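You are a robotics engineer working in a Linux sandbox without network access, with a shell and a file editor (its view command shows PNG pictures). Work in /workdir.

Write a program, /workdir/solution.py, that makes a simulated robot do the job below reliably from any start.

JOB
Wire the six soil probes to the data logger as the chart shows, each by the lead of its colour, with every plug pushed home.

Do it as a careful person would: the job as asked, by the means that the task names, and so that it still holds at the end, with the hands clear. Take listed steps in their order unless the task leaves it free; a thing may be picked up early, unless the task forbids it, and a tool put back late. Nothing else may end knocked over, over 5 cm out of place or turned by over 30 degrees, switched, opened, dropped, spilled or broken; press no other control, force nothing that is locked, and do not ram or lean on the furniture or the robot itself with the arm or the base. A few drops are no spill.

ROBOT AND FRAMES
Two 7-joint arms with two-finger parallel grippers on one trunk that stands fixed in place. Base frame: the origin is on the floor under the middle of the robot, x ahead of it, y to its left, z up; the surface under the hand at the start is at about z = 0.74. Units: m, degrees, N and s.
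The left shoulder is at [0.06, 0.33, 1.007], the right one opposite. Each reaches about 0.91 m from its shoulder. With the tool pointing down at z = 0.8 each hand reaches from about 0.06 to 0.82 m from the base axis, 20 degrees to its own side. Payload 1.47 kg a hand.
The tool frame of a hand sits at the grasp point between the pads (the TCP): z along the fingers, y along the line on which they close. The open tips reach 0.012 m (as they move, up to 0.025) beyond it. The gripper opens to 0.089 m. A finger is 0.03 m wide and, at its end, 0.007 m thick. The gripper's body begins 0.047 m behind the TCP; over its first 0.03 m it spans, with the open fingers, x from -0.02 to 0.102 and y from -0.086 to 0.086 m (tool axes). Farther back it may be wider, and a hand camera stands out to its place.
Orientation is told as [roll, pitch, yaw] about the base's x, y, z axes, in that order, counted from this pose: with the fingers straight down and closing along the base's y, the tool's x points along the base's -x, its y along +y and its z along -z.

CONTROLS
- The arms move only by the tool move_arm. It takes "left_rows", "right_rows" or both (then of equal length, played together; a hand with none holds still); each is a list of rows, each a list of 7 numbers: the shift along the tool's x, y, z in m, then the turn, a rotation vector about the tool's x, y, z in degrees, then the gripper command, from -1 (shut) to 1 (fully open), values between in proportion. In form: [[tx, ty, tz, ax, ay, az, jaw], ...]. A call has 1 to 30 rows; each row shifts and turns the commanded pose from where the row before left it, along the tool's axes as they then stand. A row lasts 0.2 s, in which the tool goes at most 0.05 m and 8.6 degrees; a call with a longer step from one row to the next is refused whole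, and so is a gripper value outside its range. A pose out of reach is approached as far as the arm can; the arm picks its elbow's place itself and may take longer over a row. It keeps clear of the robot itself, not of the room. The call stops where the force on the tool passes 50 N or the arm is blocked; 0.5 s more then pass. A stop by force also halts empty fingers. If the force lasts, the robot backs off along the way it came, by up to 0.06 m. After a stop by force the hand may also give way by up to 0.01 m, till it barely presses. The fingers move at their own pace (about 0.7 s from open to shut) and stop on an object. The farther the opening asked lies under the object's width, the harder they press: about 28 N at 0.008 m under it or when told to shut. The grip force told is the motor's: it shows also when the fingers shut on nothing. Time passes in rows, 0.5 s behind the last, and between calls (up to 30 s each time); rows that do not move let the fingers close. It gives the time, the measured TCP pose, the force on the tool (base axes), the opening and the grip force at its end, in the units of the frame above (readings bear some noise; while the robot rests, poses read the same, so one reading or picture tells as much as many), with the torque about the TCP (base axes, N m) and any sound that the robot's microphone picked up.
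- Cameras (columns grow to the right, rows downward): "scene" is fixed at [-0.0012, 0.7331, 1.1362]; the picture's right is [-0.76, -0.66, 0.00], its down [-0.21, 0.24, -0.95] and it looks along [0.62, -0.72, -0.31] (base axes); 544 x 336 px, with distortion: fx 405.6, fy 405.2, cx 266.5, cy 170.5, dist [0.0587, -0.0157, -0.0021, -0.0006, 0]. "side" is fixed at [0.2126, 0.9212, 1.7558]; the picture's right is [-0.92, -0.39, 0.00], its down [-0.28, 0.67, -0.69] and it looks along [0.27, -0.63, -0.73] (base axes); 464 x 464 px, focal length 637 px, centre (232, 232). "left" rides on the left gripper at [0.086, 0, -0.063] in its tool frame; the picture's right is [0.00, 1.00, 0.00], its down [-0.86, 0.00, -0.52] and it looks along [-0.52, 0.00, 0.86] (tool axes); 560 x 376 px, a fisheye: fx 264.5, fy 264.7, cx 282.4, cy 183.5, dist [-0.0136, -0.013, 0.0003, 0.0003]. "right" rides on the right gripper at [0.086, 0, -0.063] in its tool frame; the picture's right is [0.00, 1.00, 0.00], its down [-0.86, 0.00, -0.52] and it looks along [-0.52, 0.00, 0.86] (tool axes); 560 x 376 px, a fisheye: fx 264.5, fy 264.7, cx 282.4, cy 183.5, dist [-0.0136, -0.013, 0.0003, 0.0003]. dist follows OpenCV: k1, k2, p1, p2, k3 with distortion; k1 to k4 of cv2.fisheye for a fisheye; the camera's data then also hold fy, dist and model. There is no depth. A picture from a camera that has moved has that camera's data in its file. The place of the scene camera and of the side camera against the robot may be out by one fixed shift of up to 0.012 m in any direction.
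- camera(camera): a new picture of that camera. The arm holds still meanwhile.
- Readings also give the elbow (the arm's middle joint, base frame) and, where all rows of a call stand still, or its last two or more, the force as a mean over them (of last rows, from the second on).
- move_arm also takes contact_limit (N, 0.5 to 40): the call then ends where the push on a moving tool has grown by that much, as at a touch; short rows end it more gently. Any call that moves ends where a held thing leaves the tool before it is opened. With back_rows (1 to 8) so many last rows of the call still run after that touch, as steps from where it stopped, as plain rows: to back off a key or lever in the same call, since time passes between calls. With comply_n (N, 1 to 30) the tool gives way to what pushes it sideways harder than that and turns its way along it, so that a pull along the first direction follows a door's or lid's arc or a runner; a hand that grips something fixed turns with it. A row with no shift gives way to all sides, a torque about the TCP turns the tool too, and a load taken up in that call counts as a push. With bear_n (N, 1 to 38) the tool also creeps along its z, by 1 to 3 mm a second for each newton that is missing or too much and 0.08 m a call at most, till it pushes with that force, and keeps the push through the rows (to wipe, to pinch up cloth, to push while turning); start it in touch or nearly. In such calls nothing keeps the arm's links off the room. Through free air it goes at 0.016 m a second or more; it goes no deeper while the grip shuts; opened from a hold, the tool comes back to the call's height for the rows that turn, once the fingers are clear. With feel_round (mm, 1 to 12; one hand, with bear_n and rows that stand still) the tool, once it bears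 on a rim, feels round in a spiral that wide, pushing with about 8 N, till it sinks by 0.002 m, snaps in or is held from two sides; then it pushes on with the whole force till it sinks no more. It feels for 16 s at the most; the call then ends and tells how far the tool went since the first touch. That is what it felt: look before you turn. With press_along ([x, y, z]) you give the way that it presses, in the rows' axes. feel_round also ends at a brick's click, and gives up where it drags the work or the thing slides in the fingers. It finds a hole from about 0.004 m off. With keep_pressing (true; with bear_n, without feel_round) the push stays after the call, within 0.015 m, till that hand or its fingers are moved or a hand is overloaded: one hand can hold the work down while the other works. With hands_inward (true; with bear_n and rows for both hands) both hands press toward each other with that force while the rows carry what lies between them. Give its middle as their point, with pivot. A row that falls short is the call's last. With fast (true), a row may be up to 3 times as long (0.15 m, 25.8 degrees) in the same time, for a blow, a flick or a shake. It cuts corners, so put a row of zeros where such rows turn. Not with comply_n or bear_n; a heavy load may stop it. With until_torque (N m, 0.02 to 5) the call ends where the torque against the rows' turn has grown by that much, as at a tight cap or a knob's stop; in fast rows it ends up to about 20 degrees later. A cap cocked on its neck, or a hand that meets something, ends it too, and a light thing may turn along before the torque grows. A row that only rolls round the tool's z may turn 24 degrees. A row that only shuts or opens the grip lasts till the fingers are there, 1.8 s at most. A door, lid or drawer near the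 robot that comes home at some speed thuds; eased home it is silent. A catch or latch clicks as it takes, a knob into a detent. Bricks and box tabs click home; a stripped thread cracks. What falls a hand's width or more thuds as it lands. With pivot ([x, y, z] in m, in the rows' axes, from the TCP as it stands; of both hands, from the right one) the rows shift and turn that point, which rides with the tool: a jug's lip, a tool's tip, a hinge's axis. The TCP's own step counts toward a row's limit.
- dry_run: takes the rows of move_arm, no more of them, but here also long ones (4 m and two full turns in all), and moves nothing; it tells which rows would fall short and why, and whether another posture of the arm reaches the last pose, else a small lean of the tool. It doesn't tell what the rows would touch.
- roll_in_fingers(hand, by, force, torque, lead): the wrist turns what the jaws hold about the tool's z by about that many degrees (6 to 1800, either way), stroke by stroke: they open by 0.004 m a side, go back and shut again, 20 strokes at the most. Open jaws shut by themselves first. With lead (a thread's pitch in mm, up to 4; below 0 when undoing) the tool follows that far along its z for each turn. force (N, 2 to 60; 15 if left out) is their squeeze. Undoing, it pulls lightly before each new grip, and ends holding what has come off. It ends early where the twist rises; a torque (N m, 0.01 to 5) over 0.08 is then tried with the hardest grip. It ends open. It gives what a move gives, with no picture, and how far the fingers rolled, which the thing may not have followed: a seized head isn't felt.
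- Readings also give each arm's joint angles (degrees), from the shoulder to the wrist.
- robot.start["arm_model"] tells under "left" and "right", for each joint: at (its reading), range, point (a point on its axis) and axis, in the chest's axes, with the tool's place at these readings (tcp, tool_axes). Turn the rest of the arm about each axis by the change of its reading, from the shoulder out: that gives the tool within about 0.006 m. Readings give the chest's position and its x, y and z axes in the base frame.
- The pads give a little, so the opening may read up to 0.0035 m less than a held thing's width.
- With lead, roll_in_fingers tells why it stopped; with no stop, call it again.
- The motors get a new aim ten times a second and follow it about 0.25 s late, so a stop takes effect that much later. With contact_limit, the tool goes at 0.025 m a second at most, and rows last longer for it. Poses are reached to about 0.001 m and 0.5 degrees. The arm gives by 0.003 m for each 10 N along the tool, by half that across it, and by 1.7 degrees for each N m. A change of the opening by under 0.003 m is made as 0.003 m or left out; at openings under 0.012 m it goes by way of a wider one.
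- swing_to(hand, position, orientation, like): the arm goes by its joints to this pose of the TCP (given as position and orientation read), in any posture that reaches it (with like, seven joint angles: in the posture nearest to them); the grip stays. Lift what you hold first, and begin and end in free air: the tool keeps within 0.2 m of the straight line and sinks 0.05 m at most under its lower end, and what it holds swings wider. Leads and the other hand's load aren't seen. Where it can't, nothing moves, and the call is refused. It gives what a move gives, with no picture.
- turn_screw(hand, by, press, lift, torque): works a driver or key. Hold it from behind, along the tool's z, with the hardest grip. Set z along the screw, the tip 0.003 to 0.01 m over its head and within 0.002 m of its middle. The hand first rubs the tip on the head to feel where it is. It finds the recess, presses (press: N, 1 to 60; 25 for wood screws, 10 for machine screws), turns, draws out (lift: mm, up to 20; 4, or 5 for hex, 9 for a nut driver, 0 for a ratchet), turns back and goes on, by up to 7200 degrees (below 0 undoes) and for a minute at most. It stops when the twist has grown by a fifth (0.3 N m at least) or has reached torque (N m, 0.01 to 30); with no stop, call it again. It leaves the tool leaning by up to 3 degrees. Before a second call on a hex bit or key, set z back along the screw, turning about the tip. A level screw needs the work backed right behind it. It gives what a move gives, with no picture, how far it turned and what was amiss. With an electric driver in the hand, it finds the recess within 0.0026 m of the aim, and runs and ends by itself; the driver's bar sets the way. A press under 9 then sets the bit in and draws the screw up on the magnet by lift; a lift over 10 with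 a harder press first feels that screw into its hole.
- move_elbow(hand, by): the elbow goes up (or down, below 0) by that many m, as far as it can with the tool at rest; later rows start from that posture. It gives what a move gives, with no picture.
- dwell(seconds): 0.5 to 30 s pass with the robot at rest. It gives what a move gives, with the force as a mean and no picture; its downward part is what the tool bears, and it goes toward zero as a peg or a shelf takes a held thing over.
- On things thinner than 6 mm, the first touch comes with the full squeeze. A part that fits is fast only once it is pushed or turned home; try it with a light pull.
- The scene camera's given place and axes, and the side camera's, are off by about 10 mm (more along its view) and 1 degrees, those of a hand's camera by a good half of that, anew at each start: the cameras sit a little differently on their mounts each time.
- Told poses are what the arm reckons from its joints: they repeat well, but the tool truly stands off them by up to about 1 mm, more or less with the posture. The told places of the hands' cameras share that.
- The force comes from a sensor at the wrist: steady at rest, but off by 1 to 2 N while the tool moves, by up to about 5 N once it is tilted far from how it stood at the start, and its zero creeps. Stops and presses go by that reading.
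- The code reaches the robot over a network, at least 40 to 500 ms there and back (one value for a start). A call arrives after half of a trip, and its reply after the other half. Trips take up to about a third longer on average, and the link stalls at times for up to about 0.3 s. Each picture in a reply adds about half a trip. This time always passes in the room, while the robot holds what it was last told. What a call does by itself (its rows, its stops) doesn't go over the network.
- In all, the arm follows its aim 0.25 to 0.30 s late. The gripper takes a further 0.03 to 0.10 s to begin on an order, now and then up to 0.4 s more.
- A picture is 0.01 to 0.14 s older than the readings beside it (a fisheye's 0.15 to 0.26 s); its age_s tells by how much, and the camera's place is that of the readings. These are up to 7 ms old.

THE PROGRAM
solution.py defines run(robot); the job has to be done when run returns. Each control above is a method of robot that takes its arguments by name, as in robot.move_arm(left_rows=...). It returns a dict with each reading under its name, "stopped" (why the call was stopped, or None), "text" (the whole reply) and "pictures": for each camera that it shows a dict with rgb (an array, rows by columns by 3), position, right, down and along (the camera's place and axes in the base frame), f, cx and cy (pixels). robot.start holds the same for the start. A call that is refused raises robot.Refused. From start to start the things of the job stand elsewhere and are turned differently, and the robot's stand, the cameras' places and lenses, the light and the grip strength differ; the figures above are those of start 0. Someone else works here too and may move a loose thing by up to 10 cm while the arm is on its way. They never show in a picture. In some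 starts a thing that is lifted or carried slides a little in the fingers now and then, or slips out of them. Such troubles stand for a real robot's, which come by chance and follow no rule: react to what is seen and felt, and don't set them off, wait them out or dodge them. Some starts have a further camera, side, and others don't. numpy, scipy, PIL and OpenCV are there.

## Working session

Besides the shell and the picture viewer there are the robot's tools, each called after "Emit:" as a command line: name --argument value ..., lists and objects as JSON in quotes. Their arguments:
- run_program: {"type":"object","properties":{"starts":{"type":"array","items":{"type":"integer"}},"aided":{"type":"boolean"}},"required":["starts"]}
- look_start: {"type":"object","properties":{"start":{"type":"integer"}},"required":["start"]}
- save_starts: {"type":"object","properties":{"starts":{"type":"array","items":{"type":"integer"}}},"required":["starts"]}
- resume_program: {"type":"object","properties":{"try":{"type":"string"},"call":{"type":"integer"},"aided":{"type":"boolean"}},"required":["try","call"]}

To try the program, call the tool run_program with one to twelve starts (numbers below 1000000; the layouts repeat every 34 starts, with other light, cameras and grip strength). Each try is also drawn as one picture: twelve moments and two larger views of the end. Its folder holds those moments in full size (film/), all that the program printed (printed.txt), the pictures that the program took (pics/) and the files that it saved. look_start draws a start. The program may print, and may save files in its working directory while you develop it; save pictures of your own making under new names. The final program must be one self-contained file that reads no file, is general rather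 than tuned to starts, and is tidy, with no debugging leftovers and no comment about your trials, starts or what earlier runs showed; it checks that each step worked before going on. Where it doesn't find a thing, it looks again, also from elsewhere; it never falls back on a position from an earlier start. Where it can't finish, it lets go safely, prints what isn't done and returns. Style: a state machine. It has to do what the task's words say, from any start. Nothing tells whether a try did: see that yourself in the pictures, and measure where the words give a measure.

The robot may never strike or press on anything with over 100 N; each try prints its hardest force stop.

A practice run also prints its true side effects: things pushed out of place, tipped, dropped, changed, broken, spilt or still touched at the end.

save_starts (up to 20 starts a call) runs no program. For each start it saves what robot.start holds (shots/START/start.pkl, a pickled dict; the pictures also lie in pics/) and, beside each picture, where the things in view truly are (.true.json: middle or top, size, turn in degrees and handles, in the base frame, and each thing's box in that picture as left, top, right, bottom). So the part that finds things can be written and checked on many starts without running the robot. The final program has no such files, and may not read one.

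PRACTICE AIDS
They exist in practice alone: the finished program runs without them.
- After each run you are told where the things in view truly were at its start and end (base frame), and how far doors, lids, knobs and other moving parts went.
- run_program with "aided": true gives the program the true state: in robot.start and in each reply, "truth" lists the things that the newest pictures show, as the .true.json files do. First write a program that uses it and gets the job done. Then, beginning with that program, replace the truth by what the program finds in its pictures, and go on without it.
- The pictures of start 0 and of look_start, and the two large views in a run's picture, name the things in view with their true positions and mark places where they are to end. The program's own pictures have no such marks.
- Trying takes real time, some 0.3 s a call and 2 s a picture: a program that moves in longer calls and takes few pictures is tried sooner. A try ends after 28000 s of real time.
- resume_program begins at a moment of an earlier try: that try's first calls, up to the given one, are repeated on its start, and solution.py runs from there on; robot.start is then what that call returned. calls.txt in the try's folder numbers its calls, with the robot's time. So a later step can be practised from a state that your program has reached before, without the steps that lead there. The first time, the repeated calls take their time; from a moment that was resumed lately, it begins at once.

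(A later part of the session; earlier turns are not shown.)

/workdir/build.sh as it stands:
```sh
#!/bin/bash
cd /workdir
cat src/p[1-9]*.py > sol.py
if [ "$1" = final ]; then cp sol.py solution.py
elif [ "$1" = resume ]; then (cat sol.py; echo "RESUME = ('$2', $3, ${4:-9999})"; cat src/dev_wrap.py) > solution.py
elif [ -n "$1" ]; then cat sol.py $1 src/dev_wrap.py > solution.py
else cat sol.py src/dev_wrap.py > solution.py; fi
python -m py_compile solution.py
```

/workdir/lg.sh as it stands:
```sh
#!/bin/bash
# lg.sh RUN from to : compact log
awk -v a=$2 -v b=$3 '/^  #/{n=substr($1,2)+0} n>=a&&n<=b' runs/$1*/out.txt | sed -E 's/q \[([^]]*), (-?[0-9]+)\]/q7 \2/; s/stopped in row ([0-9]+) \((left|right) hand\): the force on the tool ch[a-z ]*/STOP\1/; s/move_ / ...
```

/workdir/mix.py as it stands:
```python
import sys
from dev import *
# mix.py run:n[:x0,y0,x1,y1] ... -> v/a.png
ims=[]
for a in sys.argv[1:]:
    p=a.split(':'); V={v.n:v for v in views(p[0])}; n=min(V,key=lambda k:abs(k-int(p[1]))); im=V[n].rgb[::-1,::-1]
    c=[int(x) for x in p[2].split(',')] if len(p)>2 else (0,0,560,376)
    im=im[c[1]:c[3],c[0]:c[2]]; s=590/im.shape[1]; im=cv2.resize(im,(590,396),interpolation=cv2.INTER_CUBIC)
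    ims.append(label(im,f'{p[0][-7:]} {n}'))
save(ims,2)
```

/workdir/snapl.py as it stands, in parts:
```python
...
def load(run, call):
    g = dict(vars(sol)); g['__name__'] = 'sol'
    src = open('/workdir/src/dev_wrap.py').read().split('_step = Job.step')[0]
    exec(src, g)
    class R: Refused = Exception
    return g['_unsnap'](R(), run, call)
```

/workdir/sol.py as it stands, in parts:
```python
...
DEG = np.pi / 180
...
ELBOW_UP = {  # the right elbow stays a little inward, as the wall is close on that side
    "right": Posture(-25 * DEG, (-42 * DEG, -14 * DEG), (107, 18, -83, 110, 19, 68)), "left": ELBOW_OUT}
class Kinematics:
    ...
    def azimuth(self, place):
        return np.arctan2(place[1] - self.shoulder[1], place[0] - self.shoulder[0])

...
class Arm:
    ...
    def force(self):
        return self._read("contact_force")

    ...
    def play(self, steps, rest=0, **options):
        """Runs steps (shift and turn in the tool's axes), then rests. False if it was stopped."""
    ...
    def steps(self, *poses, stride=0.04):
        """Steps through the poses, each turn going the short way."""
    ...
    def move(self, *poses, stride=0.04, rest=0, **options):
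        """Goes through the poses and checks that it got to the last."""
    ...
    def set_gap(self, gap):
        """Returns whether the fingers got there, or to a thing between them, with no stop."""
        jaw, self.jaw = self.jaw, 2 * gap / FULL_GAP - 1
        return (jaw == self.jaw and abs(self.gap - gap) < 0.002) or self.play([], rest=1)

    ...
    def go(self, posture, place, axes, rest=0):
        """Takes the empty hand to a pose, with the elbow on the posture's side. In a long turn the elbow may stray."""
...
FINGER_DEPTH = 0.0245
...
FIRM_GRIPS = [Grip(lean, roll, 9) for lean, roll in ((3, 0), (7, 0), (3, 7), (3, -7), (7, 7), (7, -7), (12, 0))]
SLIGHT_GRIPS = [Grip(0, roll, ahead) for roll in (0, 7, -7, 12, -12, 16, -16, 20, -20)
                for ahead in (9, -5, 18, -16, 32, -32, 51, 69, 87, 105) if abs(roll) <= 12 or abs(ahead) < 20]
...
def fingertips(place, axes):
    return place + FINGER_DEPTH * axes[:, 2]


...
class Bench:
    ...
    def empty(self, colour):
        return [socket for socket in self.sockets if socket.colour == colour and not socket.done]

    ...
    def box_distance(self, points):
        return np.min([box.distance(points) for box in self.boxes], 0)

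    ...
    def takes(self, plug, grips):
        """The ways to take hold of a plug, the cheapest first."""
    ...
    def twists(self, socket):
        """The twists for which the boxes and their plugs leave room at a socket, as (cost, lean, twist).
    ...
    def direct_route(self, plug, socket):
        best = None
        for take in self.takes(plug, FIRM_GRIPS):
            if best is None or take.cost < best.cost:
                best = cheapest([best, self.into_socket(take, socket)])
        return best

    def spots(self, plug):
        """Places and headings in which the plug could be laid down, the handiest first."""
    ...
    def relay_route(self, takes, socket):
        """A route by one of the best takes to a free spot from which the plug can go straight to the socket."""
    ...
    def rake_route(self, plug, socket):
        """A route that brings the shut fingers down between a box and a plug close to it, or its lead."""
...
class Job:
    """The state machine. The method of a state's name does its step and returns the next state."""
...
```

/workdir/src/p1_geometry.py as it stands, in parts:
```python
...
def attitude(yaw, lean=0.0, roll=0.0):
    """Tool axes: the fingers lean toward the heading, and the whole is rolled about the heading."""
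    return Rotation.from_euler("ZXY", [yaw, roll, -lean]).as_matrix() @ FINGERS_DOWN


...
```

View /workdir/v/a.png

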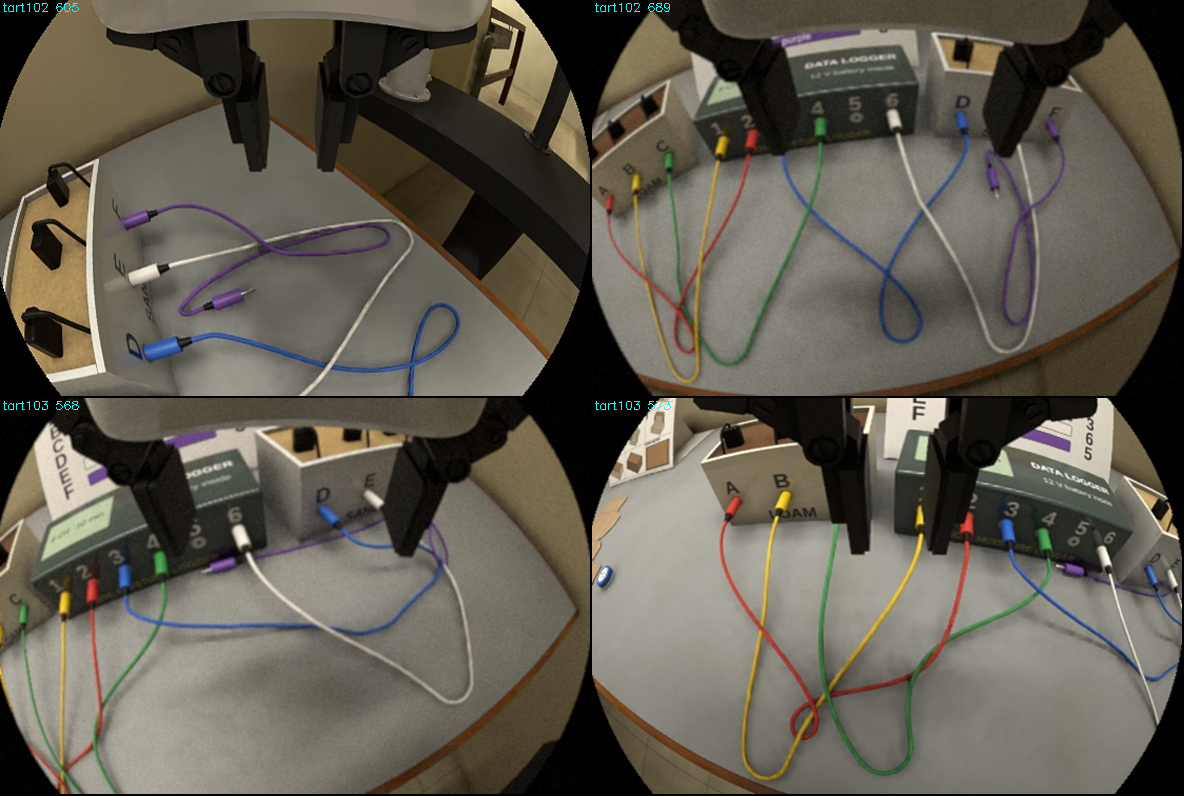

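```bash
cd /workdir && cat snapl.py; ls runs/083_start102/snap | sort -n | tail -8 | tr '\n' ' '; cat > t_a.py <<'EOF'
import sys, snapl
from snapl import *
import numpy as np
np.set_printoptions(precision=3,suppress=True,linewidth=200)
for run,call in (('083_start102',689),('083_start103',579),('083_start103',594)):
    r=snapl.load(run,call); job=r[0] if isinstance(r,tuple) else r
    b=job.bench; print(run,call,'front',b.front)
    for p in b.loose['purple']:
        print(' plug',p.middle,p.yaw/DEG,p.score,'boxd',b.box_distance(p.middle),'tail',len(p.tail))
        s=b.empty('purple')[0]
        print('  firm takes',len(b.takes(p,FIRM_GRIPS)),'direct',b.direct_route(p,s) is not None)
        t=b.takes(p,SLIGHT_GRIPS); print('  slight',len(t),[(k.arm.hand,round(k.posture.swivel/DEG),tuple(vars(k.grip).values()),round(k.cost,2)) for k in t[:8]])
        print('  spots',len(b.spots(p)),'relay',b.relay_route(t,s) is not None,'rake',b.rake_route(p,s) is not None)
        print('  twists',[(round(c,2),l,t.roll,t.swing) for c,l,t in b.twists(s)[:8]])
EOF
python t_a.py
```

```text
import sys, types, pickle, zlib, io
from dev import *
import sol
def load(run, call):
    g = dict(vars(sol)); g['__name__'] = 'sol'
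    src = open('/workdir/src/dev_wrap.py').read().split('_step = Job.step')[0]
    exec(src, g)
    class R: Refused = Exception
    return g['_unsnap'](R(), run, call)
676.pkl 682.pkl 687.pkl 689.pkl 696.pkl 698.pkl 703.pkl 706.pkl 083_start102 689 front 0.46373768626124956
 plug [ 0.605 -0.128  0.746] 170.0 0.82847816 boxd 0.07430924949404863 tail 16
  firm takes 0 direct False
  slight 0 []
  spots 500 relay False rake False
  twists [(np.float64(0.0), 3, 0, 12), (np.float64(0.0), 12, 0, 12), (np.float64(0.0), 7, 0, 12), (np.float64(0.01), 3, 7, 12), (np.float64(0.01), 3, -7, 12), (np.float64(0.01), 12, 7, 12), (np.float64(0.01), 12, -7, 12), (np.float64(0.01), 7, 7, 12)]
083_start103 579 front 0.35686834114819715
083_start103 594 front 0.35686834114819715
 plug [ 0.573 -0.135  0.746] 90.0 0.95496464 boxd 0.010358453687416176 tail 16
  firm takes 0 direct False
  slight 0 []
  spots 500 relay False rake False
  twists [(np.float64(0.0), 3, 0, 12), (np.float64(0.0), 12, 0, 12), (np.float64(0.0), 7, 0, 12), (np.float64(0.01), 3, 7, 12), (np.float64(0.01), 3, -7, 12), (np.float64(0.01), 12, 7, 12), (np.float64(0.01), 12, -7, 12), (np.float64(0.01), 7, 7, 12)]
```

```bash
cd /workdir && for s in 107 108; do python sl.py 083_start$s | tail -n +7 | cut -c1-420; done
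```

```text
231 green 0.532,0.009,-113 c0.06 >0.2 l-60 (7,0,9,0) d-5.6(0.4|-5) d-5.5(-0.1|-5) d-5.4(1.1|-2) d-5.3(0.3|-5) d-5.6(0.4|-5) d-5.6(0.6|-5) d-5.5(0.2|-5) d-5.4(0.1|-5) !276 FEEL: the green plug doesn't find its socket
295 green 0.414,0.154,-22 c0.12 >0.2 l10 (7,0,9,0) r7/12 d4.0(4.3|2) 9.8 SNAP 14.1
331 yellow 0.503,0.090,-75 c0.01 >0.1 l-60 (7,0,9,0) d3.6(4.9|-2) 8.1 10.4 SNAP 12.5
370 red 0.427,0.092,-89 c0.04 >1.1 r-25 (7,0,9,0) MOVED4 d1.1(0.4|0) d1.2(0.5|0) d2.6(2.3|2) 9.7 11.0 12.3 13.2 14.4 REGRIP @-3.9 12.1 13.0 14.1 15.4 REGRIP MOVED4 @-4.2 REGRIP MOVED5 @-5.6 13.2 SNAP 16.5 BOX1 +4 +4 -2.5
456 green 0.565,0.130,-108 c0.05 >1.3 r-25 (3,7,9,0) r-7/12 d5.8(3.0|5) 10.1 REGRIP @None @None @None !489 REGRIP: the green plug has fallen off its socket BOX1 -4 -1 +0.0
497 blue 0.431,-0.086,105 c0.01 >1.2 l10 (3,0,9,0) d4.0(2.7|2) 6.0 8.8 10.1 REGRIP @-4.9 REGRIP @-4.8 13.7 SNAP 17.0 BOX1 +6 +0 -0.9
567 purple 0.551,-0.092,80 c0.10 >1.4 l10 (7,0,9,0) d4.2(3.7|1) 5.1 8.6 11.1 REGRIP @-5.8 REGRIP @-5.7 11.2 13.3 17.6 REGRIP MOVED9 @-4.0 !625 REGRIP: the logger slides although it is held BOX1 +2 -3 +3.2
638 yellow 0.467,0.091,-75 c0.15 >1.0 r-25 (0,0,9,0) relay
671 yellow 0.434,0.071,-56 c0.15 >1.0 r-25 (0,0,9,0) relay
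704 yellow 0.399,0.028,-77 c0.15 >1.0 r-25 (0,0,9,0) relay
737 yellow 0.456,0.003,-70 c0.16 >1.0 r-25 (0,-7,9,0) relay
767 yellow 0.415,-0.039,-74 c0.15 >1.0 l10 (0,0,9,0) relay
805 white 0.468,-0.163,93 c0.18 >1.5 r-60 (0,0,-5,0) relay
830 white 0.432,-0.135,94 c0.06 >1.5 r-60 (12,0,9,0) r7/12 d6.8(3.0|2) 9.5 REGRIP @None @None !857 REGRIP: the white plug has fallen off its socket
868 white 0.624,-0.117,34 c0.06 >1.5 r-60 (12,0,9,0) r7/12 d7.2(4.1|2) 9.2 13.5 REGRIP @-3.2 REGRIP @-4.1 14.5 SNAP 20.9 MOVED6 BOX1 +4 -0 +2.1
938 yellow 0.530,-0.065,-131 c0.15 >1.0 r-25 (0,0,9,0) relay
965 yellow 0.508,-0.028,-169 c0.15 >1.0 l10 (0,0,9,0) relay
992 yellow 0.513,-0.065,-139 c0.15 >1.0 l10 (0,0,9,0) relay
1019 yellow 0.420,-0.045,-173 c0.15 >1.0 l10 (0,0,9,0) relay
1044 yellow 0.412,0.004,156 c0.01 >1.0 l10 (7,0,9,0) r20/12 d4.1(2.3|-2) 6.4 7.9 11.1 REGRIP MOVED4 @-3.9 REGRIP @-3.9 15.4 REGRIP @-2.9 SNAP 16.4 BOX1 +7 +2 -2.1
1115 green 0.660,-0.007,-1 c0.26 >1.3 l10 RAKE !1118 RAKE: the left arm was stopped on its way
1127 green 0.664,-0.017,-2 c0.27 >1.3 l10 RAKE SEARCH SEARCH SEARCH SEARCH SEARCH SEARCH SEARCH FINISH !1203 Not done: the green plug is not home in its logger. !1203 Not done: the purple plug is not home in its logger.
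233 purple 0.578,-0.072,125 c0.19 >2.2 r-60 (0,-20,9,0) relay
260 purple 0.553,-0.119,118 c0.21 >2.2 r-60 (7,-7,9,-4) !268 GRIP: the fingers don't get the purple plug alone
275 purple 0.558,-0.117,116 c0.23 >2.2 r-60 (7,-7,9,-2) !284 GRIP: the purple plug is not held well enough to be pushed
300 purple 0.510,-0.072,137 c0.21 >2.2 r-60 (0,0,32,4) relay
328 purple 0.483,-0.105,138 c0.23 >2.2 r-60 (0,0,51,0) relay
355 purple 0.418,-0.084,131 c0.23 >2.2 r-60 (0,0,-32,0) relay
380 purple 0.412,-0.016,130 c0.01 >2.2 r-60 (7,0,9,0) d2.5(1.3|2) d5.4(5.2|2) 10.5 11.5 SNAP 15.5
420 yellow 0.438,0.040,-106 c0.02 >0.1 l-60 (7,0,9,0) d4.7(4.0|1) 9.6 SNAP 13.7
466 red 0.429,0.180,-101 c0.06 >1.1 l-60 (7,0,9,0) r-14/12 d6.0(3.0|-2) 10.1 SNAP 13.9
503 yellow 0.480,0.063,-95 c0.04 >1.0 r-25 (12,0,9,0) !512 GRIP: the yellow plug is not held well enough to be pushed
528 yellow 0.438,0.080,-95 c0.04 >1.0 r-25 (12,0,9,0) !537 GRIP: the yellow plug is not held well enough to be pushed
553 yellow 0.414,0.031,-95 c0.04 >1.0 r-25 (12,0,9,0) !562 GRIP: the yellow plug is not held well enough to be pushed
578 yellow 0.462,0.006,-94 c0.04 >1.0 r-25 (12,0,9,0) !587 GRIP: the yellow plug is not held well enough to be pushed
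603 yellow 0.509,-0.041,-79 c0.04 >1.0 r-25 (12,0,9,0) !612 GRIP: the yellow plug is not held well enough to be pushed
628 yellow 0.509,-0.114,-80 c0.04 >1.0 r-25 (12,0,9,0) !637 GRIP: the yellow plug is not held well enough to be pushed
656 yellow 0.414,-0.089,-92 c0.04 >1.0 r-25 (12,0,9,0) d4.4(3.2|1) 9.7 11.0 12.4 13.1 14.4 REGRIP @-5.2 10.8 11.3 12.1 12.9 14.4 REGRIP @-5.3 10.0 11.1 12.1 12.7 13.9 REGRIP @-7.3 8.0 8.9 9.9 11.5 13.0 REGRIP MOVED4 @-7.5 REGRIP @-7.3 10.8 14.3 18.4 REGRIP MOVED11 @-6.1 !754 REGRIP: the logger slides although it is held BOX1 +9 +7 -7.0
767 green 0.529,0.035,-91 c0.04 >1.3 r-25 (3,0,9,0) r-7/12 d3.8(4.8|2) 4.7 8.9 10.6 REGRIP @-5.7 REGRIP @-5.6 11.1 11.8 14.2 18.2 REGRIP MOVED13 @-5.2 !829 REGRIP: the logger slides although it is held BOX1 +9 -0 +3.2
843 blue 0.453,-0.136,113 c0.10 >1.2 l10 (3,0,9,0) d5.2(2.5|2) 7.8 9.7 REGRIP @-5.1 REGRIP @-5.2 SNAP 14.2
911 purple 0.432,-0.140,158 c0.15 >1.4 l10 (7,0,9,0) d6.4(5.2|1) 9.5 REGRIP @-7.6 REGRIP @-7.8 8.0 10.6 15.1 REGRIP MOVED9 @-5.7 !965 REGRIP: the logger slides although it is held BOX1 +5 -1 +2.5
979 white 0.456,-0.071,72 c0.03 >1.5 l10 (7,0,9,0) r-14/12 d5.8(5.1|1) 8.6 11.3 REGRIP @-5.2 REGRIP @-5.2 11.6 14.4 18.9 REGRIP MOVED9 @-4.3 !1032 REGRIP: the logger slides although it is held BOX1 +4 -1 +2.9 INSPECT @0.3 @0.4 @-0.8 @0.6 @-6.2 @-5.3 @0.8 @-5.8 @-3.8 @0.3 @1.3 @0.8 REGRIP @-6.0 REGRIP @-5.8 10.5 12.2 14.7 17.2 REGRIP MOVED11 @-4.2 !1084 REGRIP: the logger slides although it is held BOX1 +6 -0 +2.9 INS
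```

```bash
cd /workdir && python sl.py 083_start109 | cut -c1-150 | awk 'NR<=24 || NR%12==0'; python sl.py 083_start109 | wc -l; grep "Not done" runs/083_start109/out.txt
```

```text
boxes [(0.663, 0.283, 12.2), (0.653, 0.009, 0.3), (0.689, -0.27, -7.1)]
45 red 0.446,0.151,-87 c0.02 >0.0 l-60 (7,0,9,0) d3.9(3.8|1) 7.6 8.7 SNAP 12.4
86 white 0.499,-0.078,101 c0.03 >2.1 r-60 (7,0,9,0) d5.5(3.1|1) 12.8 SNAP 14.8
119 purple 0.639,-0.108,83 c0.26 >2.2 r-60 RAKE
133 purple 0.592,-0.110,79 c0.23 >2.2 r-60 (0,0,51,0) relay !143 GRIP: the fingers don't get the purple plug alone
150 green 0.625,0.023,-94 c0.26 >0.2 r-60 RAKE
175 green 0.582,0.021,-91 c0.31 >0.2 l-60 (0,0,-32,-6) relay
200 green 0.557,-0.022,-94 c0.12 >0.2 l-60 (7,0,9,-4) r-14/12 d4.2(3.7|1) 7.9 10.5 SNAP 12.7
240 purple 0.583,-0.110,93 c0.31 >2.2 r-60 (0,0,87,0) relay
264 purple 0.518,-0.124,91 c0.27 >2.2 r-60 (0,0,69,0) relay
288 purple 0.549,-0.197,100 c0.23 >2.2 r-60 (0,0,-32,0) relay
313 purple 0.606,-0.220,100 c0.02 >2.2 r-60 (7,0,9,0) d6.4(3.2|1) 10.4 SNAP 14.5
349 blue 0.421,-0.104,107 c0.12 >2.0 r-60 (12,0,9,0) r7/12 d6.7(2.5|1) 9.6 10.1 10.5 10.9 11.5 REGRIP @-4.1 13.0 SNAP 14.7 BOX2 -1 +2 +0.3
395 yellow 0.528,0.018,-114 c0.13 >0.1 l-60 (7,0,9,2) d5.5(4.4|1) 10.0 SNAP 14.0
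430 white 0.513,-0.130,87 c0.02 >1.5 l10 (12,0,9,0) r-7/12 d5.7(3.3|1) 8.6 9.6 SNAP 13.5
465 blue 0.459,-0.084,125 c0.01 >1.2 l10 (3,0,9,0) d2.7(3.4|1) 8.8 SNAP 12.8
504 red 0.482,0.155,-85 c0.04 >1.1 r-25 (12,0,9,0) d5.2(3.4|2) 10.6 11.3 12.5 SNAP 16.0 !2932 Not done: the yellow plug is not home in its logger. !29
17
Not done: the yellow plug is not home in its logger.
Not done: the green plug is not home in its logger.
Not done: the purple plug is not home in its logger.
```

```bash
cd /workdir && awk '/#540 /{p=1} p' runs/083_start109/out.txt | grep -E "==" | grep -v "== PLAN" | cut -c1-165 | head -16; awk '/#540 /{p=1} p' runs/083_start109/out.txt | grep -E "==" | awk '{print $2,$3}' | sort | uniq -c | sort -rn | head -5; grep "== LOOK" runs/083_start109/out.txt | tail -3 | cut -c1-165; n=$(awk '/#560 /{p=1} p' runs/083_start109/out.txt | grep camera | head -1 | awk '{print substr($1,2)}'); python mix.py 083_start109:$n 083_start107:1115 083_start107:489 083_start108:656
```

```text
 == LOOK green [0.6498 0.1746 0.7461] yaw -32 sc 0.99 c 0.26 > 1.3 left sw -60 grip None roll None (cpu 87)
 == LOOK green [0.649  0.1742 0.7461] yaw -31 sc 1.03 c 0.19 > 1.3 left sw -60 grip (0, 12, 18, 0) roll None spot [0.5326 0.1891 0.7461] -31 (cpu 89)
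 == LOOK green [0.6496 0.1748 0.7461] yaw -31 sc 0.99 c 0.26 > 1.3 left sw -60 grip None roll None (cpu 91)
 == LOOK green [0.6492 0.1741 0.7461] yaw -31 sc 1.03 c 0.19 > 1.3 left sw -60 grip (0, 12, 18, 0) roll None spot [0.5326 0.1891 0.7461] -31 (cpu 93)
 == LOOK green [0.6499 0.1747 0.7461] yaw -31 sc 1.00 c 0.26 > 1.3 left sw -60 grip None roll None (cpu 94)
 == LOOK green [0.649  0.1739 0.7461] yaw -31 sc 1.02 c 0.19 > 1.3 left sw -60 grip (0, 12, 18, 0) roll None spot [0.5326 0.1891 0.7461] -31 (cpu 97)
 == LOOK green [0.6497 0.1747 0.7461] yaw -31 sc 1.00 c 0.26 > 1.3 left sw -60 grip None roll None (cpu 99)
 == LOOK green [0.6491 0.1742 0.7461] yaw -31 sc 1.03 c 0.19 > 1.3 left sw -60 grip (0, 12, 18, 0) roll None spot [0.5326 0.2131 0.7461] -31 (cpu 100)
 == LOOK green [0.6496 0.1748 0.7461] yaw -31 sc 0.99 c 0.26 > 1.3 left sw -60 grip None roll None (cpu 102)
 == LOOK green [0.6489 0.174  0.7461] yaw -31 sc 1.02 c 0.19 > 1.3 left sw -60 grip (0, 12, 18, 0) roll None spot [0.5326 0.1891 0.7461] -31 (cpu 104)
 == LOOK green [0.6498 0.1749 0.7461] yaw -31 sc 1.00 c 0.26 > 1.3 left sw -60 grip None roll None (cpu 106)
 == LOOK green [0.6491 0.1741 0.7461] yaw -31 sc 1.03 c 0.19 > 1.3 left sw -60 grip (0, 12, 18, 0) roll None spot [0.5326 0.1891 0.7461] -31 (cpu 108)
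 == LOOK green [0.6498 0.175  0.7461] yaw -31 sc 1.00 c 0.26 > 1.3 left sw -60 grip None roll None (cpu 110)
 == LOOK green [0.649  0.1743 0.7461] yaw -31 sc 1.02 c 0.19 > 1.3 left sw -60 grip (0, 12, 18, 0) roll None spot [0.5326 0.1891 0.7461] -31 (cpu 112)
 == LOOK green [0.6498 0.1745 0.7461] yaw -31 sc 1.01 c 0.26 > 1.3 left sw -60 grip None roll None (cpu 114)
 == LOOK green [0.6491 0.1742 0.7461] yaw -31 sc 1.02 c 0.19 > 1.3 left sw -60 grip (0, 12, 18, 0) roll None spot [0.5326 0.2131 0.7461] -31 (cpu 116)
    398 LOOK green
      1 REPORT (cpu
 == LOOK green [0.6492 0.1741 0.7461] yaw -31 sc 1.02 c 0.19 > 1.3 left sw -60 grip (0, 12, 18, 0) roll None spot [0.5326 0.1891 0.7461] -31 (cpu 804)
 == LOOK green [0.6498 0.1748 0.7461] yaw -31 sc 0.99 c 0.26 > 1.3 left sw -60 grip None roll None (cpu 806)
 == LOOK green [0.6491 0.1738 0.7461] yaw -31 sc 1.02 c 0.19 > 1.3 left sw -60 grip (0, 12, 18, 0) roll None spot [0.5326 0.1891 0.7461] -31 (cpu 808)
```

View /workdir/v/a.png

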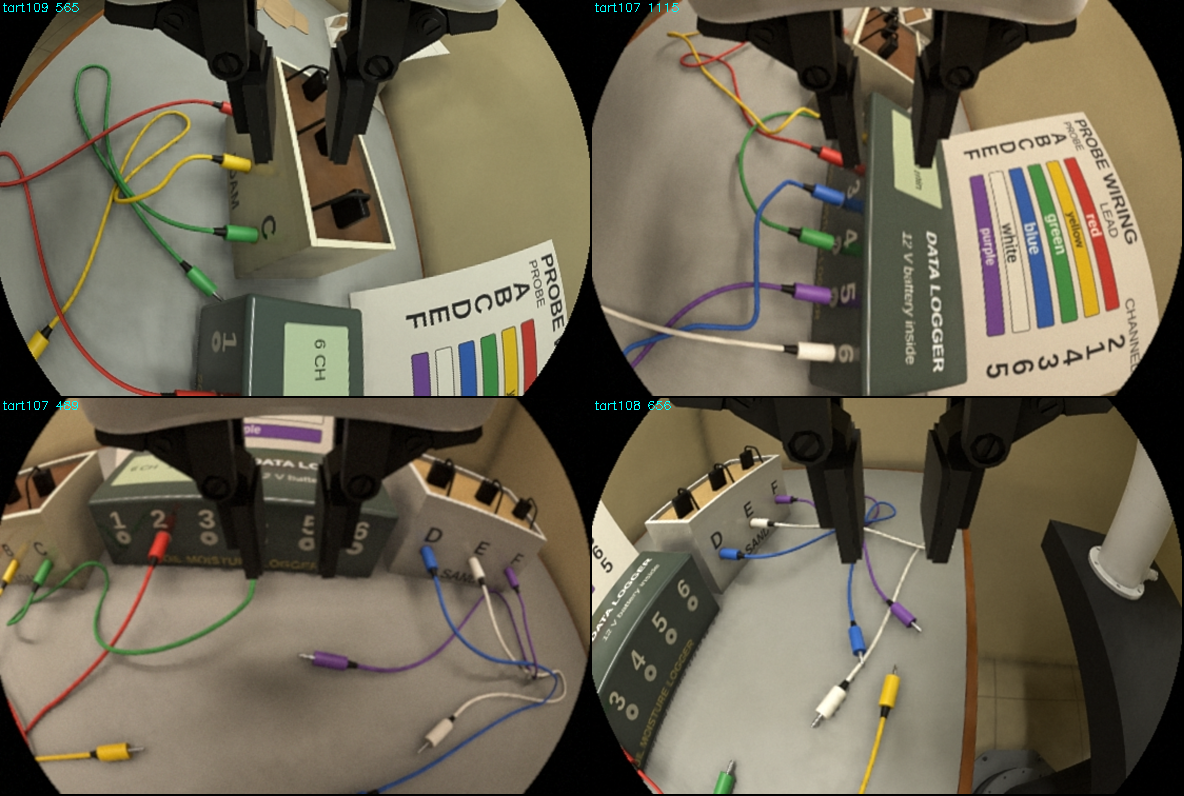

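```bash
cd /workdir
python sl.py 083_start108 | head -6 | cut -c1-200; ./lg.sh 083_start108 660 716 150 | grep -E "push|seen|moved|==|depth|gap 0.01[0-9]" | sed -E 's/ t [0-9.]+//; s/([0-9]\.[0-9]{4})[0-9]+/\1/g' | grep -v " 8 \[" | awk 'NR<8 || !/^  #/' | cut -c1-120 | head -50; grep -h "left_finger_force\|right_finger_force" /dev/null; python - <<'EOF'
import pickle,numpy as np
for s in (100,101,102,103,104,105,106,107,108,109,110,111):
    L=pickle.load(open(f'/workdir/runs/083_start{s}/log.pkl','rb'))
    g={h:[ (r[h+'_finger_force'],r[h+'_finger_gap']) for n,k,r in L if isinstance(r,dict) and h+'_finger_gap' in r and 0.0115<r[h+'_finger_gap']<0.0135 and h+'_rows' in k] for h in ('left','right')}
    print(s,{h:np.round(np.median(v,0),4).tolist() for h,v in g.items() if v})
EOF
```

```text
boxes [(0.63, 0.261, 3.1), (0.629, -0.005, 0.2), (0.638, -0.271, -3.3)]
47 red 0.391,0.186,-120 c0.01 >0.0 l-60 (7,0,9,0) d5.6(3.7|-3) 9.6 SNAP 14.1
87 blue 0.373,-0.136,73 c0.11 >2.0 r-60 (7,0,9,0) r7/12 d6.5(3.6|1) 10.5 SNAP 15.1
126 green 0.585,0.015,-93 c0.19 >0.2 r-60 (0,20,9,0) relay
157 green 0.509,0.007,-95 c0.11 >0.2 l-60 (7,0,9,0) r-7/12 d6.1(3.8|1) 9.7 11.9 SNAP 14.3
198 white 0.432,-0.047,57 c0.02 >2.1 r-60 (7,0,9,0) d4.9(4.1|1) SNAP 13.0
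  #664 r 1 [0.4151 -0.076 0.7689] [0.0 -12.0 -92.2] q7 -68 F [0.0 -0.2 -0.3] gap 0.0129 
  #665 r 1 [0.415 -0.0763 0.7708] [0.0 -11.9 -92.3] q7 -68 F [0.0 -0.1 -0.5] gap 0.0129 
 == CARRY  (cpu 93)
  #667 r 12 [0.4148 -0.0754 0.8302] [0.0 -11.9 -92.7] q7 -64 F [-0.1 -0.4 -0.7] gap 0.0129 
  #668 r 14 [0.4403 -0.0453 0.8294] [0.0 -12.0 -77.3] q7 -76 F [0.0 0.0 -0.5] gap 0.0129 
  #669 r 14 [0.466 -0.0143 0.8303] [0.0 -12.1 -61.8] q7 -89 F [0.1 -0.4 -0.5] gap 0.0129 
  #670 r 14 [0.4909 0.0157 0.8301] [0.0 -12.0 -46.0] q7 -104 F [-0.1 -0.2 -0.4] gap 0.0129 
 == AIM  (cpu 93)
  moved 0.0006
 == FEEL  (cpu 93)
  depth 0.0043 3.1996 2.6042 1.1907
 == PUSH  (cpu 93)
  push 8.8378 9.6584 [-6.9953 -1.3248  0.7   ]
  push 9.4628 11.0173 [-5.9893 -3.0213  0.    ]
  push 10.0878 12.3697 [-7.8886 -3.228   1.5   ]
  push 10.7128 13.1429 [-7.484  -4.5266  1.5   ]
  push 11.3378 14.4340 [-9.8893 -3.0351  3.1   ]
 == REGRIP  (cpu 93)
  moved 0.0024
  seen 1 0 -5.2 0.99
 == PUSH  (cpu 93)
  push 8.5375 10.8396 [-7.981   1.9783  3.1   ]
  push 9.1625 11.2874 [-6.9046 -0.4324  1.9   ]
  push 9.7875 12.1132 [-7.6124 -1.2255  1.9   ]
  push 10.4125 12.9314 [-10.1162  -1.601    3.1   ]
  push 11.0375 14.4003 [-8.2407 -4.1195  1.1   ]
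 == REGRIP  (cpu 93)
  moved 0.0033
  seen 1 0 -5.3 0.97
 == PUSH  (cpu 93)
  push 8.5351 10.0314 [-7.3857  0.6792  1.7   ]
  push 9.1601 11.1147 [-7.1173 -0.6277  2.5   ]
  push 9.7851 12.1071 [-6.861  -2.4344  1.8   ]
  push 10.4101 12.6928 [-9.4457 -1.7716  2.4   ]
  push 11.0351 13.9187 [-8.3018 -4.1     1.6   ]
 == REGRIP  (cpu 93)
  moved 0.0030
  seen 1 0 -7.3 0.98
 == PUSH  (cpu 94)
  push 8.7257 8.0123 [-6.4632  1.0569  1.4   ]
  push 9.3507 8.9146 [-8.3578  1.2321  2.8   ]
  push 9.9757 9.9048 [-7.4695 -1.6053  1.9   ]
  push 10.6007 11.4772 [-6.8334 -3.2318  1.2   ]
100 {'left': [27.9, 0.0128], 'right': [27.9, 0.0128]}
101 {'left': [27.9, 0.0129], 'right': [28.0, 0.0129]}
102 {'left': [27.9, 0.0128], 'right': [27.9, 0.0128]}
103 {'left': [27.9, 0.0128], 'right': [27.9, 0.0128]}
104 {'left': [27.9, 0.0129], 'right': [27.9, 0.0129]}
105 {'left': [27.9, 0.0128], 'right': [28.0, 0.0128]}
106 {'left': [27.9, 0.0128], 'right': [27.95, 0.0128]}
107 {'left': [23.9, 0.0128], 'right': [23.9, 0.0128]}
108 {'left': [27.9, 0.0129], 'right': [27.9, 0.0129]}
109 {'left': [27.9, 0.0129], 'right': [27.9, 0.0129]}
110 {'left': [27.8, 0.0128], 'right': [27.9, 0.0128]}
111 {'left': [23.9, 0.0127], 'right': [23.9, 0.0127]}
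```

```bash
cd /workdir && sed -n 1,127p src/p1_geometry.py | grep -n -A12 "^def attitude" | head -40; grep -n "SHAPES" -A4 src/p2_sockets.py | head -14; cat > x_near.py <<'EOF'

def run(robot):
    job = Job(robot); right, left = job.arms.values()
    assert right.hand == 'right'
    H = 0.13
    tips = np.array([0.655, 0.13, 0.828 + H])
    def pusher(apart, roll):
        axes = attitude(0, 7 * DEG, roll * DEG)
        return np.array([0.62 - 0.02, 0.13 - apart, 0.779 + H]) - FINGER_DEPTH * axes[:, 2], axes
    right.go(ELBOW_UP['right'], *pusher(0.26, 0)); right.set_gap(0.012)
    first = True
    for mode in ('back', 'side', 'half'):
        for away in (10, 20, 30):
            yaw = {'back': left.model.azimuth(tips) + np.pi, 'side': -np.pi / 2, 'half': -np.pi * 0.75}[mode]
            tilt = Rotation.from_rotvec([-away * DEG, 0, 0]) * Rotation.from_rotvec([0, -10 * DEG, 0])
            axes = tilt.as_matrix() @ attitude(yaw)
            place = tips - FINGER_DEPTH * axes[:, 2]
            try:
                if first: left.go(ELBOW_UP['left'], place, axes); left.set_gap(0); first = False
                else: left.move((place, axes))
                out = []
                for roll in (0, -12, 12):
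                    right.move(pusher(0.22, roll))
                    rows = [[*map(float, s), right.jaw] for s in right.steps(pusher(0.0405, roll), stride=0.006)]
                    t = robot.dry_run(right_rows=rows)['text']
                    out.append((roll, np.round(-right.axes[:, 2], 2).tolist(), t[:160].replace('\n', ' | ')))
                right.move(pusher(0.24, 0))
                print('RES', mode, away, np.round(-axes[:, 2], 2), np.round(axes[:, 0], 2), *out, sep='\nRES   ')
            except Trouble as e: print('RES', mode, away, e)
EOF
./build.sh x_near.py
```

```text
64:def attitude(yaw, lean=0.0, roll=0.0):
65-    """Tool axes: the fingers lean toward the heading, and the whole is rolled about the heading."""
66-    return Rotation.from_euler("ZXY", [yaw, roll, -lean]).as_matrix() @ FINGERS_DOWN
67-
68-
69:def attitude_angles(axes):
70-    yaw, roll, pitch = Rotation.from_matrix(axes @ FINGERS_DOWN).as_euler("ZXY")
71-    return np.array([yaw, -pitch, roll])
72-
73-
74-def poses_between(start, goal, count, turns=0):
75-    """Poses evenly spread from one to another. The yaw goes the short way, plus so many whole turns."""
76-    angles = attitude_angles(start[1])
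77-    turn = wrap(attitude_angles(goal[1]) - angles) + [2 * np.pi * turns, 0, 0]
78-    return [(start[0] + share * (goal[0] - start[0]), attitude(*(angles + share * turn)))
79-            for share in np.linspace(0, 1, count)]
80-
81-
18:    SHAPES = {  # sockets, their pitch, and the width, depth and height
19-        "logger": (6, 0.045, 0.285, 0.11, 0.088),
20-        "planter": (3, 0.070, 0.200, 0.11, 0.114),
21-    }
22-
--
33:        depth, height = self.SHAPES[self.kind][3:]
34-        return self.middle + depth / 2 * self.inward + (height / 2 - SOCKET_HEIGHT) * UP
35-
36-    @property
37-    def sockets(self):
38:        count, pitch = self.SHAPES[self.kind][:2]
39-        return self.middle + np.outer((np.arange(count) - (count - 1) / 2) * pitch, self.across)
40-
```

Emit:
run_program --starts '[3]'

```text
start 3: the program ran to its end; ended at 93 s after 80 calls; force stops 0; side effects: none; picture: runs/084_start3/film.png
truly, at the start (base frame, m): probe lead middle [0.405, 0.329, 0.74]; probe plug middle [0.455, 0.176, 0.746], turned -154.0 degrees; probe plug middle [0.489, 0.192, 0.746], turned -154.0 degrees; probe lead middle [0.556, 0.219, 0.744]; probe plug middle [0.498, 0.06, 0.746], turned 158.0 degrees; probe plug middle [0.553, 0.066, 0.747], turned -40.0 degrees; probe lead middle [0.583, 0.213, 0.743]; probe plug middle [0.602, 0.052, 0.746], turned 12.0 degrees; probe plug middle [0.64, 0.063, 0.746], turned 14.0 degrees; probe lead middle [0.54, -0.337, 0.743]; probe plug middle [0.455, -0.2, 0.746], turned 29.0 degrees; probe plug middle [0.49, -0.184, 0.747], turned 27.0 degrees; probe lead middle [0.528, -0.229, 0.744]; probe plug middle [0.516, -0.066, 0.746], turned -176.0 degrees; probe plug middle [0.55, -0.073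, 0.746], turned 178.0 degrees; probe lead middle [0.628, -0.237, 0.742]
truly, at the end (base frame, m): probe lead middle [0.405, 0.329, 0.74]; probe plug middle [0.455, 0.176, 0.746], turned -154.0 degrees; probe plug middle [0.489, 0.192, 0.746], turned -154.0 degrees; probe lead middle [0.556, 0.219, 0.744]; probe plug middle [0.498, 0.06, 0.746], turned 158.0 degrees; probe plug middle [0.553, 0.066, 0.747], turned -40.0 degrees; probe lead middle [0.583, 0.213, 0.743]; probe plug middle [0.602, 0.052, 0.746], turned 12.0 degrees; probe plug middle [0.64, 0.063, 0.746], turned 14.0 degrees; probe lead middle [0.54, -0.337, 0.743]; probe plug middle [0.455, -0.2, 0.746], turned 29.0 degrees; probe plug middle [0.49, -0.184, 0.747], turned 27.0 degrees; probe lead middle [0.528, -0.229, 0.744]; probe plug middle [0.516, -0.066, 0.746], turned -176.0 degrees; probe plug middle [0.55, -0.073, 0.746], turned 178.0 degrees; probe lead middle [0.628, -0.237, 0.742]
w is in reach')
RES
RES   half
RES   30
RES   [-0.17  0.49  0.85]
RES   [ 0.7   0.67 -0.25]
RES   (0, [-0.13, 0.0, 0.99], 'every row is in reach')
RES   (-12, [-0.12, 0.2, 0.97], 'right hand would fall short: row 29, 30 (row 29: the arm would meet the other arm; short by 0.003 m and 0.0 degrees; no clear posture reaches the last pose from')
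RES   (12, [-0.12, -0.2, 0.97], 'every row is in reach')
 0 not done 81 calls 41 s
```

```bash
cd /workdir && grep RES runs/084_start3/out.txt | cut -c7-200 | head -24
```

```text
back
10
[-0.17  0.17  0.97]
[ 0.93 -0.29  0.22]
(0, [-0.12, -0.0, 0.99], 'right hand would fall short: row 30 (row 30: the arm would meet the other arm; short by 0.005 m and 0.0 degrees; no clear posture reaches the last pose from her')
(-12, [-0.12, 0.2, 0.97], 'right hand would fall short: row 21, 22, 23, 24, 25, 26, 27, 28, 29, 30 (row 21: the arm would meet the other arm; short by 0.006 m and 0.0 degrees; no clear po')
(12, [-0.12, -0.21, 0.97], 'every row is in reach')

back
20
[-0.17  0.34  0.93]
[ 0.93 -0.24  0.26]
(0, [-0.12, -0.0, 0.99], 'every row is in reach')
(-12, [-0.12, 0.21, 0.97], 'right hand would fall short: row 26, 27, 28, 29, 30 (row 26: the arm would meet the other arm; short by 0.004 m and 0.0 degrees; no clear posture reaches the la')
(12, [-0.12, -0.2, 0.97], 'every row is in reach')

back
30
[-0.17  0.49  0.85]
[ 0.93 -0.19  0.3 ]
(0, [-0.12, -0.0, 0.99], 'every row is in reach')
(-12, [-0.12, 0.21, 0.97], 'every row is in reach')
(12, [-0.13, -0.2, 0.97], 'every row is in reach')
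```

```bash
cd /workdir && python - <<'EOF'
s=open('x_near.py').read()
s=s.replace("for mode in ('back', 'side', 'half'):","for mode in ('back', 'half'):").replace("for roll in (0, -12, 12):","for roll in (0, -12):")
a=s.index("                    rows = [["); b=s.index("                right.move(pusher(0.24, 0))")
s=s[:a]+"""                    ok = right.play(right.steps(pusher(0.0405, roll), stride=0.005), contact_limit=3)
                    out.append((roll, ok, round(0.13 - fingertips(*right.pose)[1], 3), right.force.tolist(), right.readings['text'].split('\\n')[-1][:60]))
                    right.aim = right.pose
"""+s[b:]
s=s.replace("np.round(-axes[:, 2], 2), np.round(axes[:, 0], 2), *out, sep='\\nRES   ')","*out)")
open('x_near.py','w').write(s)
EOF
./build.sh x_near.py
```

```text
(no output)
```

Emit:
run_program --starts '[3]'

```text
start 3: the program ran to its end; ended at 164 s after 56 calls; force stops 0; side effects: none; picture: runs/085_start3/film.png
truly, at the start (base frame, m): probe lead middle [0.405, 0.329, 0.74]; probe plug middle [0.455, 0.176, 0.746], turned -154.0 degrees; probe plug middle [0.489, 0.192, 0.746], turned -154.0 degrees; probe lead middle [0.556, 0.219, 0.744]; probe plug middle [0.498, 0.06, 0.746], turned 158.0 degrees; probe plug middle [0.553, 0.066, 0.747], turned -40.0 degrees; probe lead middle [0.583, 0.213, 0.743]; probe plug middle [0.602, 0.052, 0.746], turned 12.0 degrees; probe plug middle [0.64, 0.063, 0.746], turned 14.0 degrees; probe lead middle [0.54, -0.337, 0.743]; probe plug middle [0.455, -0.2, 0.746], turned 29.0 degrees; probe plug middle [0.49, -0.184, 0.747], turned 27.0 degrees; probe lead middle [0.528, -0.229, 0.744]; probe plug middle [0.516, -0.066, 0.746], turned -176.0 degrees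; probe plug middle [0.55, -0.073, 0.746], turned 178.0 degrees; probe lead middle [0.628, -0.237, 0.742]
truly, at the end (base frame, m): probe lead middle [0.405, 0.329, 0.74]; probe plug middle [0.455, 0.176, 0.746], turned -154.0 degrees; probe plug middle [0.489, 0.192, 0.746], turned -154.0 degrees; probe lead middle [0.556, 0.219, 0.744]; probe plug middle [0.498, 0.06, 0.746], turned 158.0 degrees; probe plug middle [0.553, 0.066, 0.747], turned -40.0 degrees; probe lead middle [0.583, 0.213, 0.743]; probe plug middle [0.602, 0.052, 0.746], turned 12.0 degrees; probe plug middle [0.64, 0.063, 0.746], turned 14.0 degrees; probe lead middle [0.54, -0.337, 0.743]; probe plug middle [0.455, -0.2, 0.746], turned 29.0 degrees; probe plug middle [0.49, -0.184, 0.747], turned 27.0 degrees; probe lead middle [0.528, -0.229, 0.744]; probe plug middle [0.516, -0.066, 0.746], turned -176.0 degrees; probe plug middle [0.55, -0.073, 0.746], turned 178.0 degrees; probe lead middle [0.628, -0.237, 0.742]
 (right hand): the force on the tool changed') (-12, True, np.float64(0.071), [-0.7, -1.7, -0.2], 'chest axes: [[1.0, 0.0, 0.0], [0.0, 1.0, 0.0], [0.0, 0.0, 1.')
RES half 30 (0, True, np.float64(0.04), [-0.1, -0.2, -0.7], 'chest axes: [[1.0, 0.0, 0.0], [0.0, 1.0, 0.0], [0.0, 0.0, 1.') (-12, False, np.float64(0.053), [0.1, 0.0, -0.6], 'stopped in row 5 (right hand): the force on the tool changed')
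 0 not done 57 calls 66 s
```

```bash
cd /workdir && grep RES runs/085_start3/out.txt | sed 's/np.float64//g' | cut -c4-260 | head -24
```

```text
 back 10 (0, False, (0.055), [-0.7, -0.3, -0.9], 'stopped in row 6 (right hand): the force on the tool changed') (-12, True, (0.098), [0.1, -0.2, -0.3], 'chest axes: [[1.0, 0.0, 0.0], [0.0, 1.0, 0.0], [0.0, 0.0, 1.')
 back 20 (0, True, (0.041), [-0.6, -1.9, -0.2], 'chest axes: [[1.0, 0.0, 0.0], [0.0, 1.0, 0.0], [0.0, 0.0, 1.') (-12, False, (0.065), [-0.5, -0.8, -0.5], 'stopped in row 3 (right hand): the force on the tool changed')
 back 30 (0, True, (0.04), [0.0, -0.3, -0.5], 'chest axes: [[1.0, 0.0, 0.0], [0.0, 1.0, 0.0], [0.0, 0.0, 1.') (-12, False, (0.053), [-0.5, -0.7, -0.3], 'stopped in row 5 (right hand): the force on the tool changed')
 half 10 (0, False, (0.059), [-0.4, -0.1, -0.6], 'stopped in row 4 (right hand): the force on the tool changed') (-12, True, (0.097), [-0.1, -0.1, -0.5], 'chest axes: [[1.0, 0.0, 0.0], [0.0, 1.0, 0.0], [0.0, 0.0, 1.')
 half 20 (0, False, (0.042), [-0.3, -0.3, -0.7], 'stopped in row 6 (right hand): the force on the tool changed') (-12, True, (0.071), [-0.7, -1.7, -0.2], 'chest axes: [[1.0, 0.0, 0.0], [0.0, 1.0, 0.0], [0.0, 0.0, 1.')
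 half 30 (0, True, (0.04), [-0.1, -0.2, -0.7], 'chest axes: [[1.0, 0.0, 0.0], [0.0, 1.0, 0.0], [0.0, 0.0, 1.') (-12, False, (0.053), [0.1, 0.0, -0.6], 'stopped in row 5 (right hand): the force on the tool changed')
```

```bash
cd /workdir; ./lg.sh 083_start107 474 492 140 | sed -E 's/ t [0-9.]+//; s/([0-9]\.[0-9]{4})[0-9]+/\1/g' | cut -c1-130; ./lg.sh 083_start107 849 858 140 | sed -E 's/ t [0-9.]+//; s/([0-9]\.[0-9]{4})[0-9]+/\1/g' | cut -c1-130; python mix.py 083_start107:486:130,60,430,260 083_start107:855:130,60,430,260
```

```text
  #474 r 14 [0.5933 -0.017 0.8583] [-7.2 -3.1 -2.8] q7 -153 F [0.4 -0.7 -0.4] gap 0.0128 
  #475 r 2 [0.5933 -0.0169 0.8584] [-7.2 -3.2 -2.8] q7 -153 F [0.6 -0.6 -0.6] gap 0.0128 
 == AIM  (cpu 57)
  #476 camera right
  #477 r 5 [0.5666 -0.041 0.8827] [-7.4 -2.9 -2.7] q7 -152 F [0.7 -0.5 -0.6] gap 0.0128 
  #478 camera right
  moved 0.0037
 == FEEL  (cpu 60)
  #479 r 6 [0.6048 -0.018 0.8035] [-7.0 -2.9 -2.5] q7 -154 F [0.4 -0.7 -0.3] gap 0.0128 
  #480 r 13 [0.6147 -0.0181 0.8037] [-7.0 -2.7 -2.4] q7 -154 F [-5.1 0.0 1.3] gap 0.0128 
  #481 r 4 [0.6149 -0.0177 0.8037] [-7.2 -2.7 -2.8] q7 -154 F [-5.0 -3.0 1.7] gap 0.0128 
  depth 0.0058 2.9905 2.5825 5.2707
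 == PUSH  (cpu 60)
  #482 r 8 [0.6189 -0.0178 0.8033] [-6.8 -3.0 -3.0] q7 -153 F [-3.0 -3.7 2.2] gap 0.0128 
  push 4.0635 10.0575 [-3.2365  3.1757  2.5   ]
 == REGRIP  (cpu 60)
  #483 r 1 [0.619 -0.0179 0.8034] [-6.7 -3.0 -3.0] q7 -153 F [0.3 -0.7 -0.1] gap 0.0218 
  #484 r 5 [0.5946 -0.0099 0.8474] [-6.8 -3.0 -3.0] q7 -151 F [0.5 -0.8 0.0] gap 0.0218 
  #485 camera right
  #486 r 5 [0.568 -0.0334 0.8724] [-6.8 -3.0 -3.0] q7 -150 F [0.6 -0.6 0.0] gap 0.0218 
  #487 camera right
  moved 0.0001
  seen 1 3 None
  seen 1 3 None
  #488 r 4 [0.5481 -0.0328 0.8923] [-6.8 -3.0 -3.0] q7 -149 F [0.4 -0.6 0.1] gap 0.0218 
  #489 camera right
  seen 1 3 None
REGRIP: the green plug has fallen off its socket
 == RECOVER  (cpu 62)
  #490 r 7 [0.5487 -0.0322 0.9297] [-6.8 -3.0 -3.0] q7 -148 F [0.5 -0.7 -0.3] gap 0.0218 
  #491 r 1 [0.5487 -0.0321 0.9296] [-6.8 -3.0 -3.0] q7 -148 F [0.3 -0.4 -0.2] gap 0.089 
  #492 camera right
 == PLAN [0.6333 0.2723 0.7846 -4.6] [0.6485 -0.0000 0.7849 -3.0] [0.6430 -0.2673 0.7848 -6.6] (cpu 63)
 == LOOK blue [ 0.4304 -0.0867  0.7464] yaw 110 sc 0.81 c 0.02 > 1.2 left sw 10 grip (3 0 9 0) roll 0/12 (cpu 64)
  #849 r 2 [0.5932 -0.118 0.8614] [7.3 -11.8 -2.3] q7 159 F [-0.5 -0.7 -0.4] gap 0.0128 
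 == AIM  (cpu 164)
  #850 camera right
  moved 0.0013
 == FEEL  (cpu 164)
  #851 r 5 [0.611 -0.1181 0.8059] [7.3 -11.7 -2.3] q7 157 F [-0.4 -0.6 -0.5] gap 0.0128 
  #852 r 15 [0.6216 -0.1177 0.8064] [7.3 -11.4 -1.7] q7 157 F [-2.8 0.2 -2.1] gap 0.0128 
  #853 r 4 [0.6221 -0.1173 0.8073] [7.1 -11.7 -2.0] q7 158 F [-2.1 -2.8 -1.3] gap 0.0128 
  depth 0.0068 2.9924 2.2178 1.6766
 == PUSH  (cpu 164)
  #854 r 8 [0.6242 -0.1166 0.8074] [6.9 -11.7 -2.1] q7 158 F [-3.2 -3.7 0.6] gap 0.0128 
  push 4.8936 9.5327 [-2.7671  3.1294  1.1   ]
 == REGRIP  (cpu 164)
  #855 r 1 [0.6242 -0.1166 0.8076] [6.9 -11.6 -2.2] q7 158 F [-0.2 -0.3 -0.1] gap 0.0218 
  #856 r 5 [0.5919 -0.1189 0.8495] [6.8 -11.6 -2.2] q7 159 F [-0.3 -0.4 -0.2] gap 0.0218 
  #857 camera right
  moved 8.5355e-05
  seen 1 5 None
  seen 1 5 None
REGRIP: the white plug has fallen off its socket
 == RECOVER  (cpu 165)
  #858 r 14 [0.5925 -0.1188 0.9306] [6.8 -11.7 -2.1] q7 163 F [-0.4 -0.7 -0.5] gap 0.0218 
```

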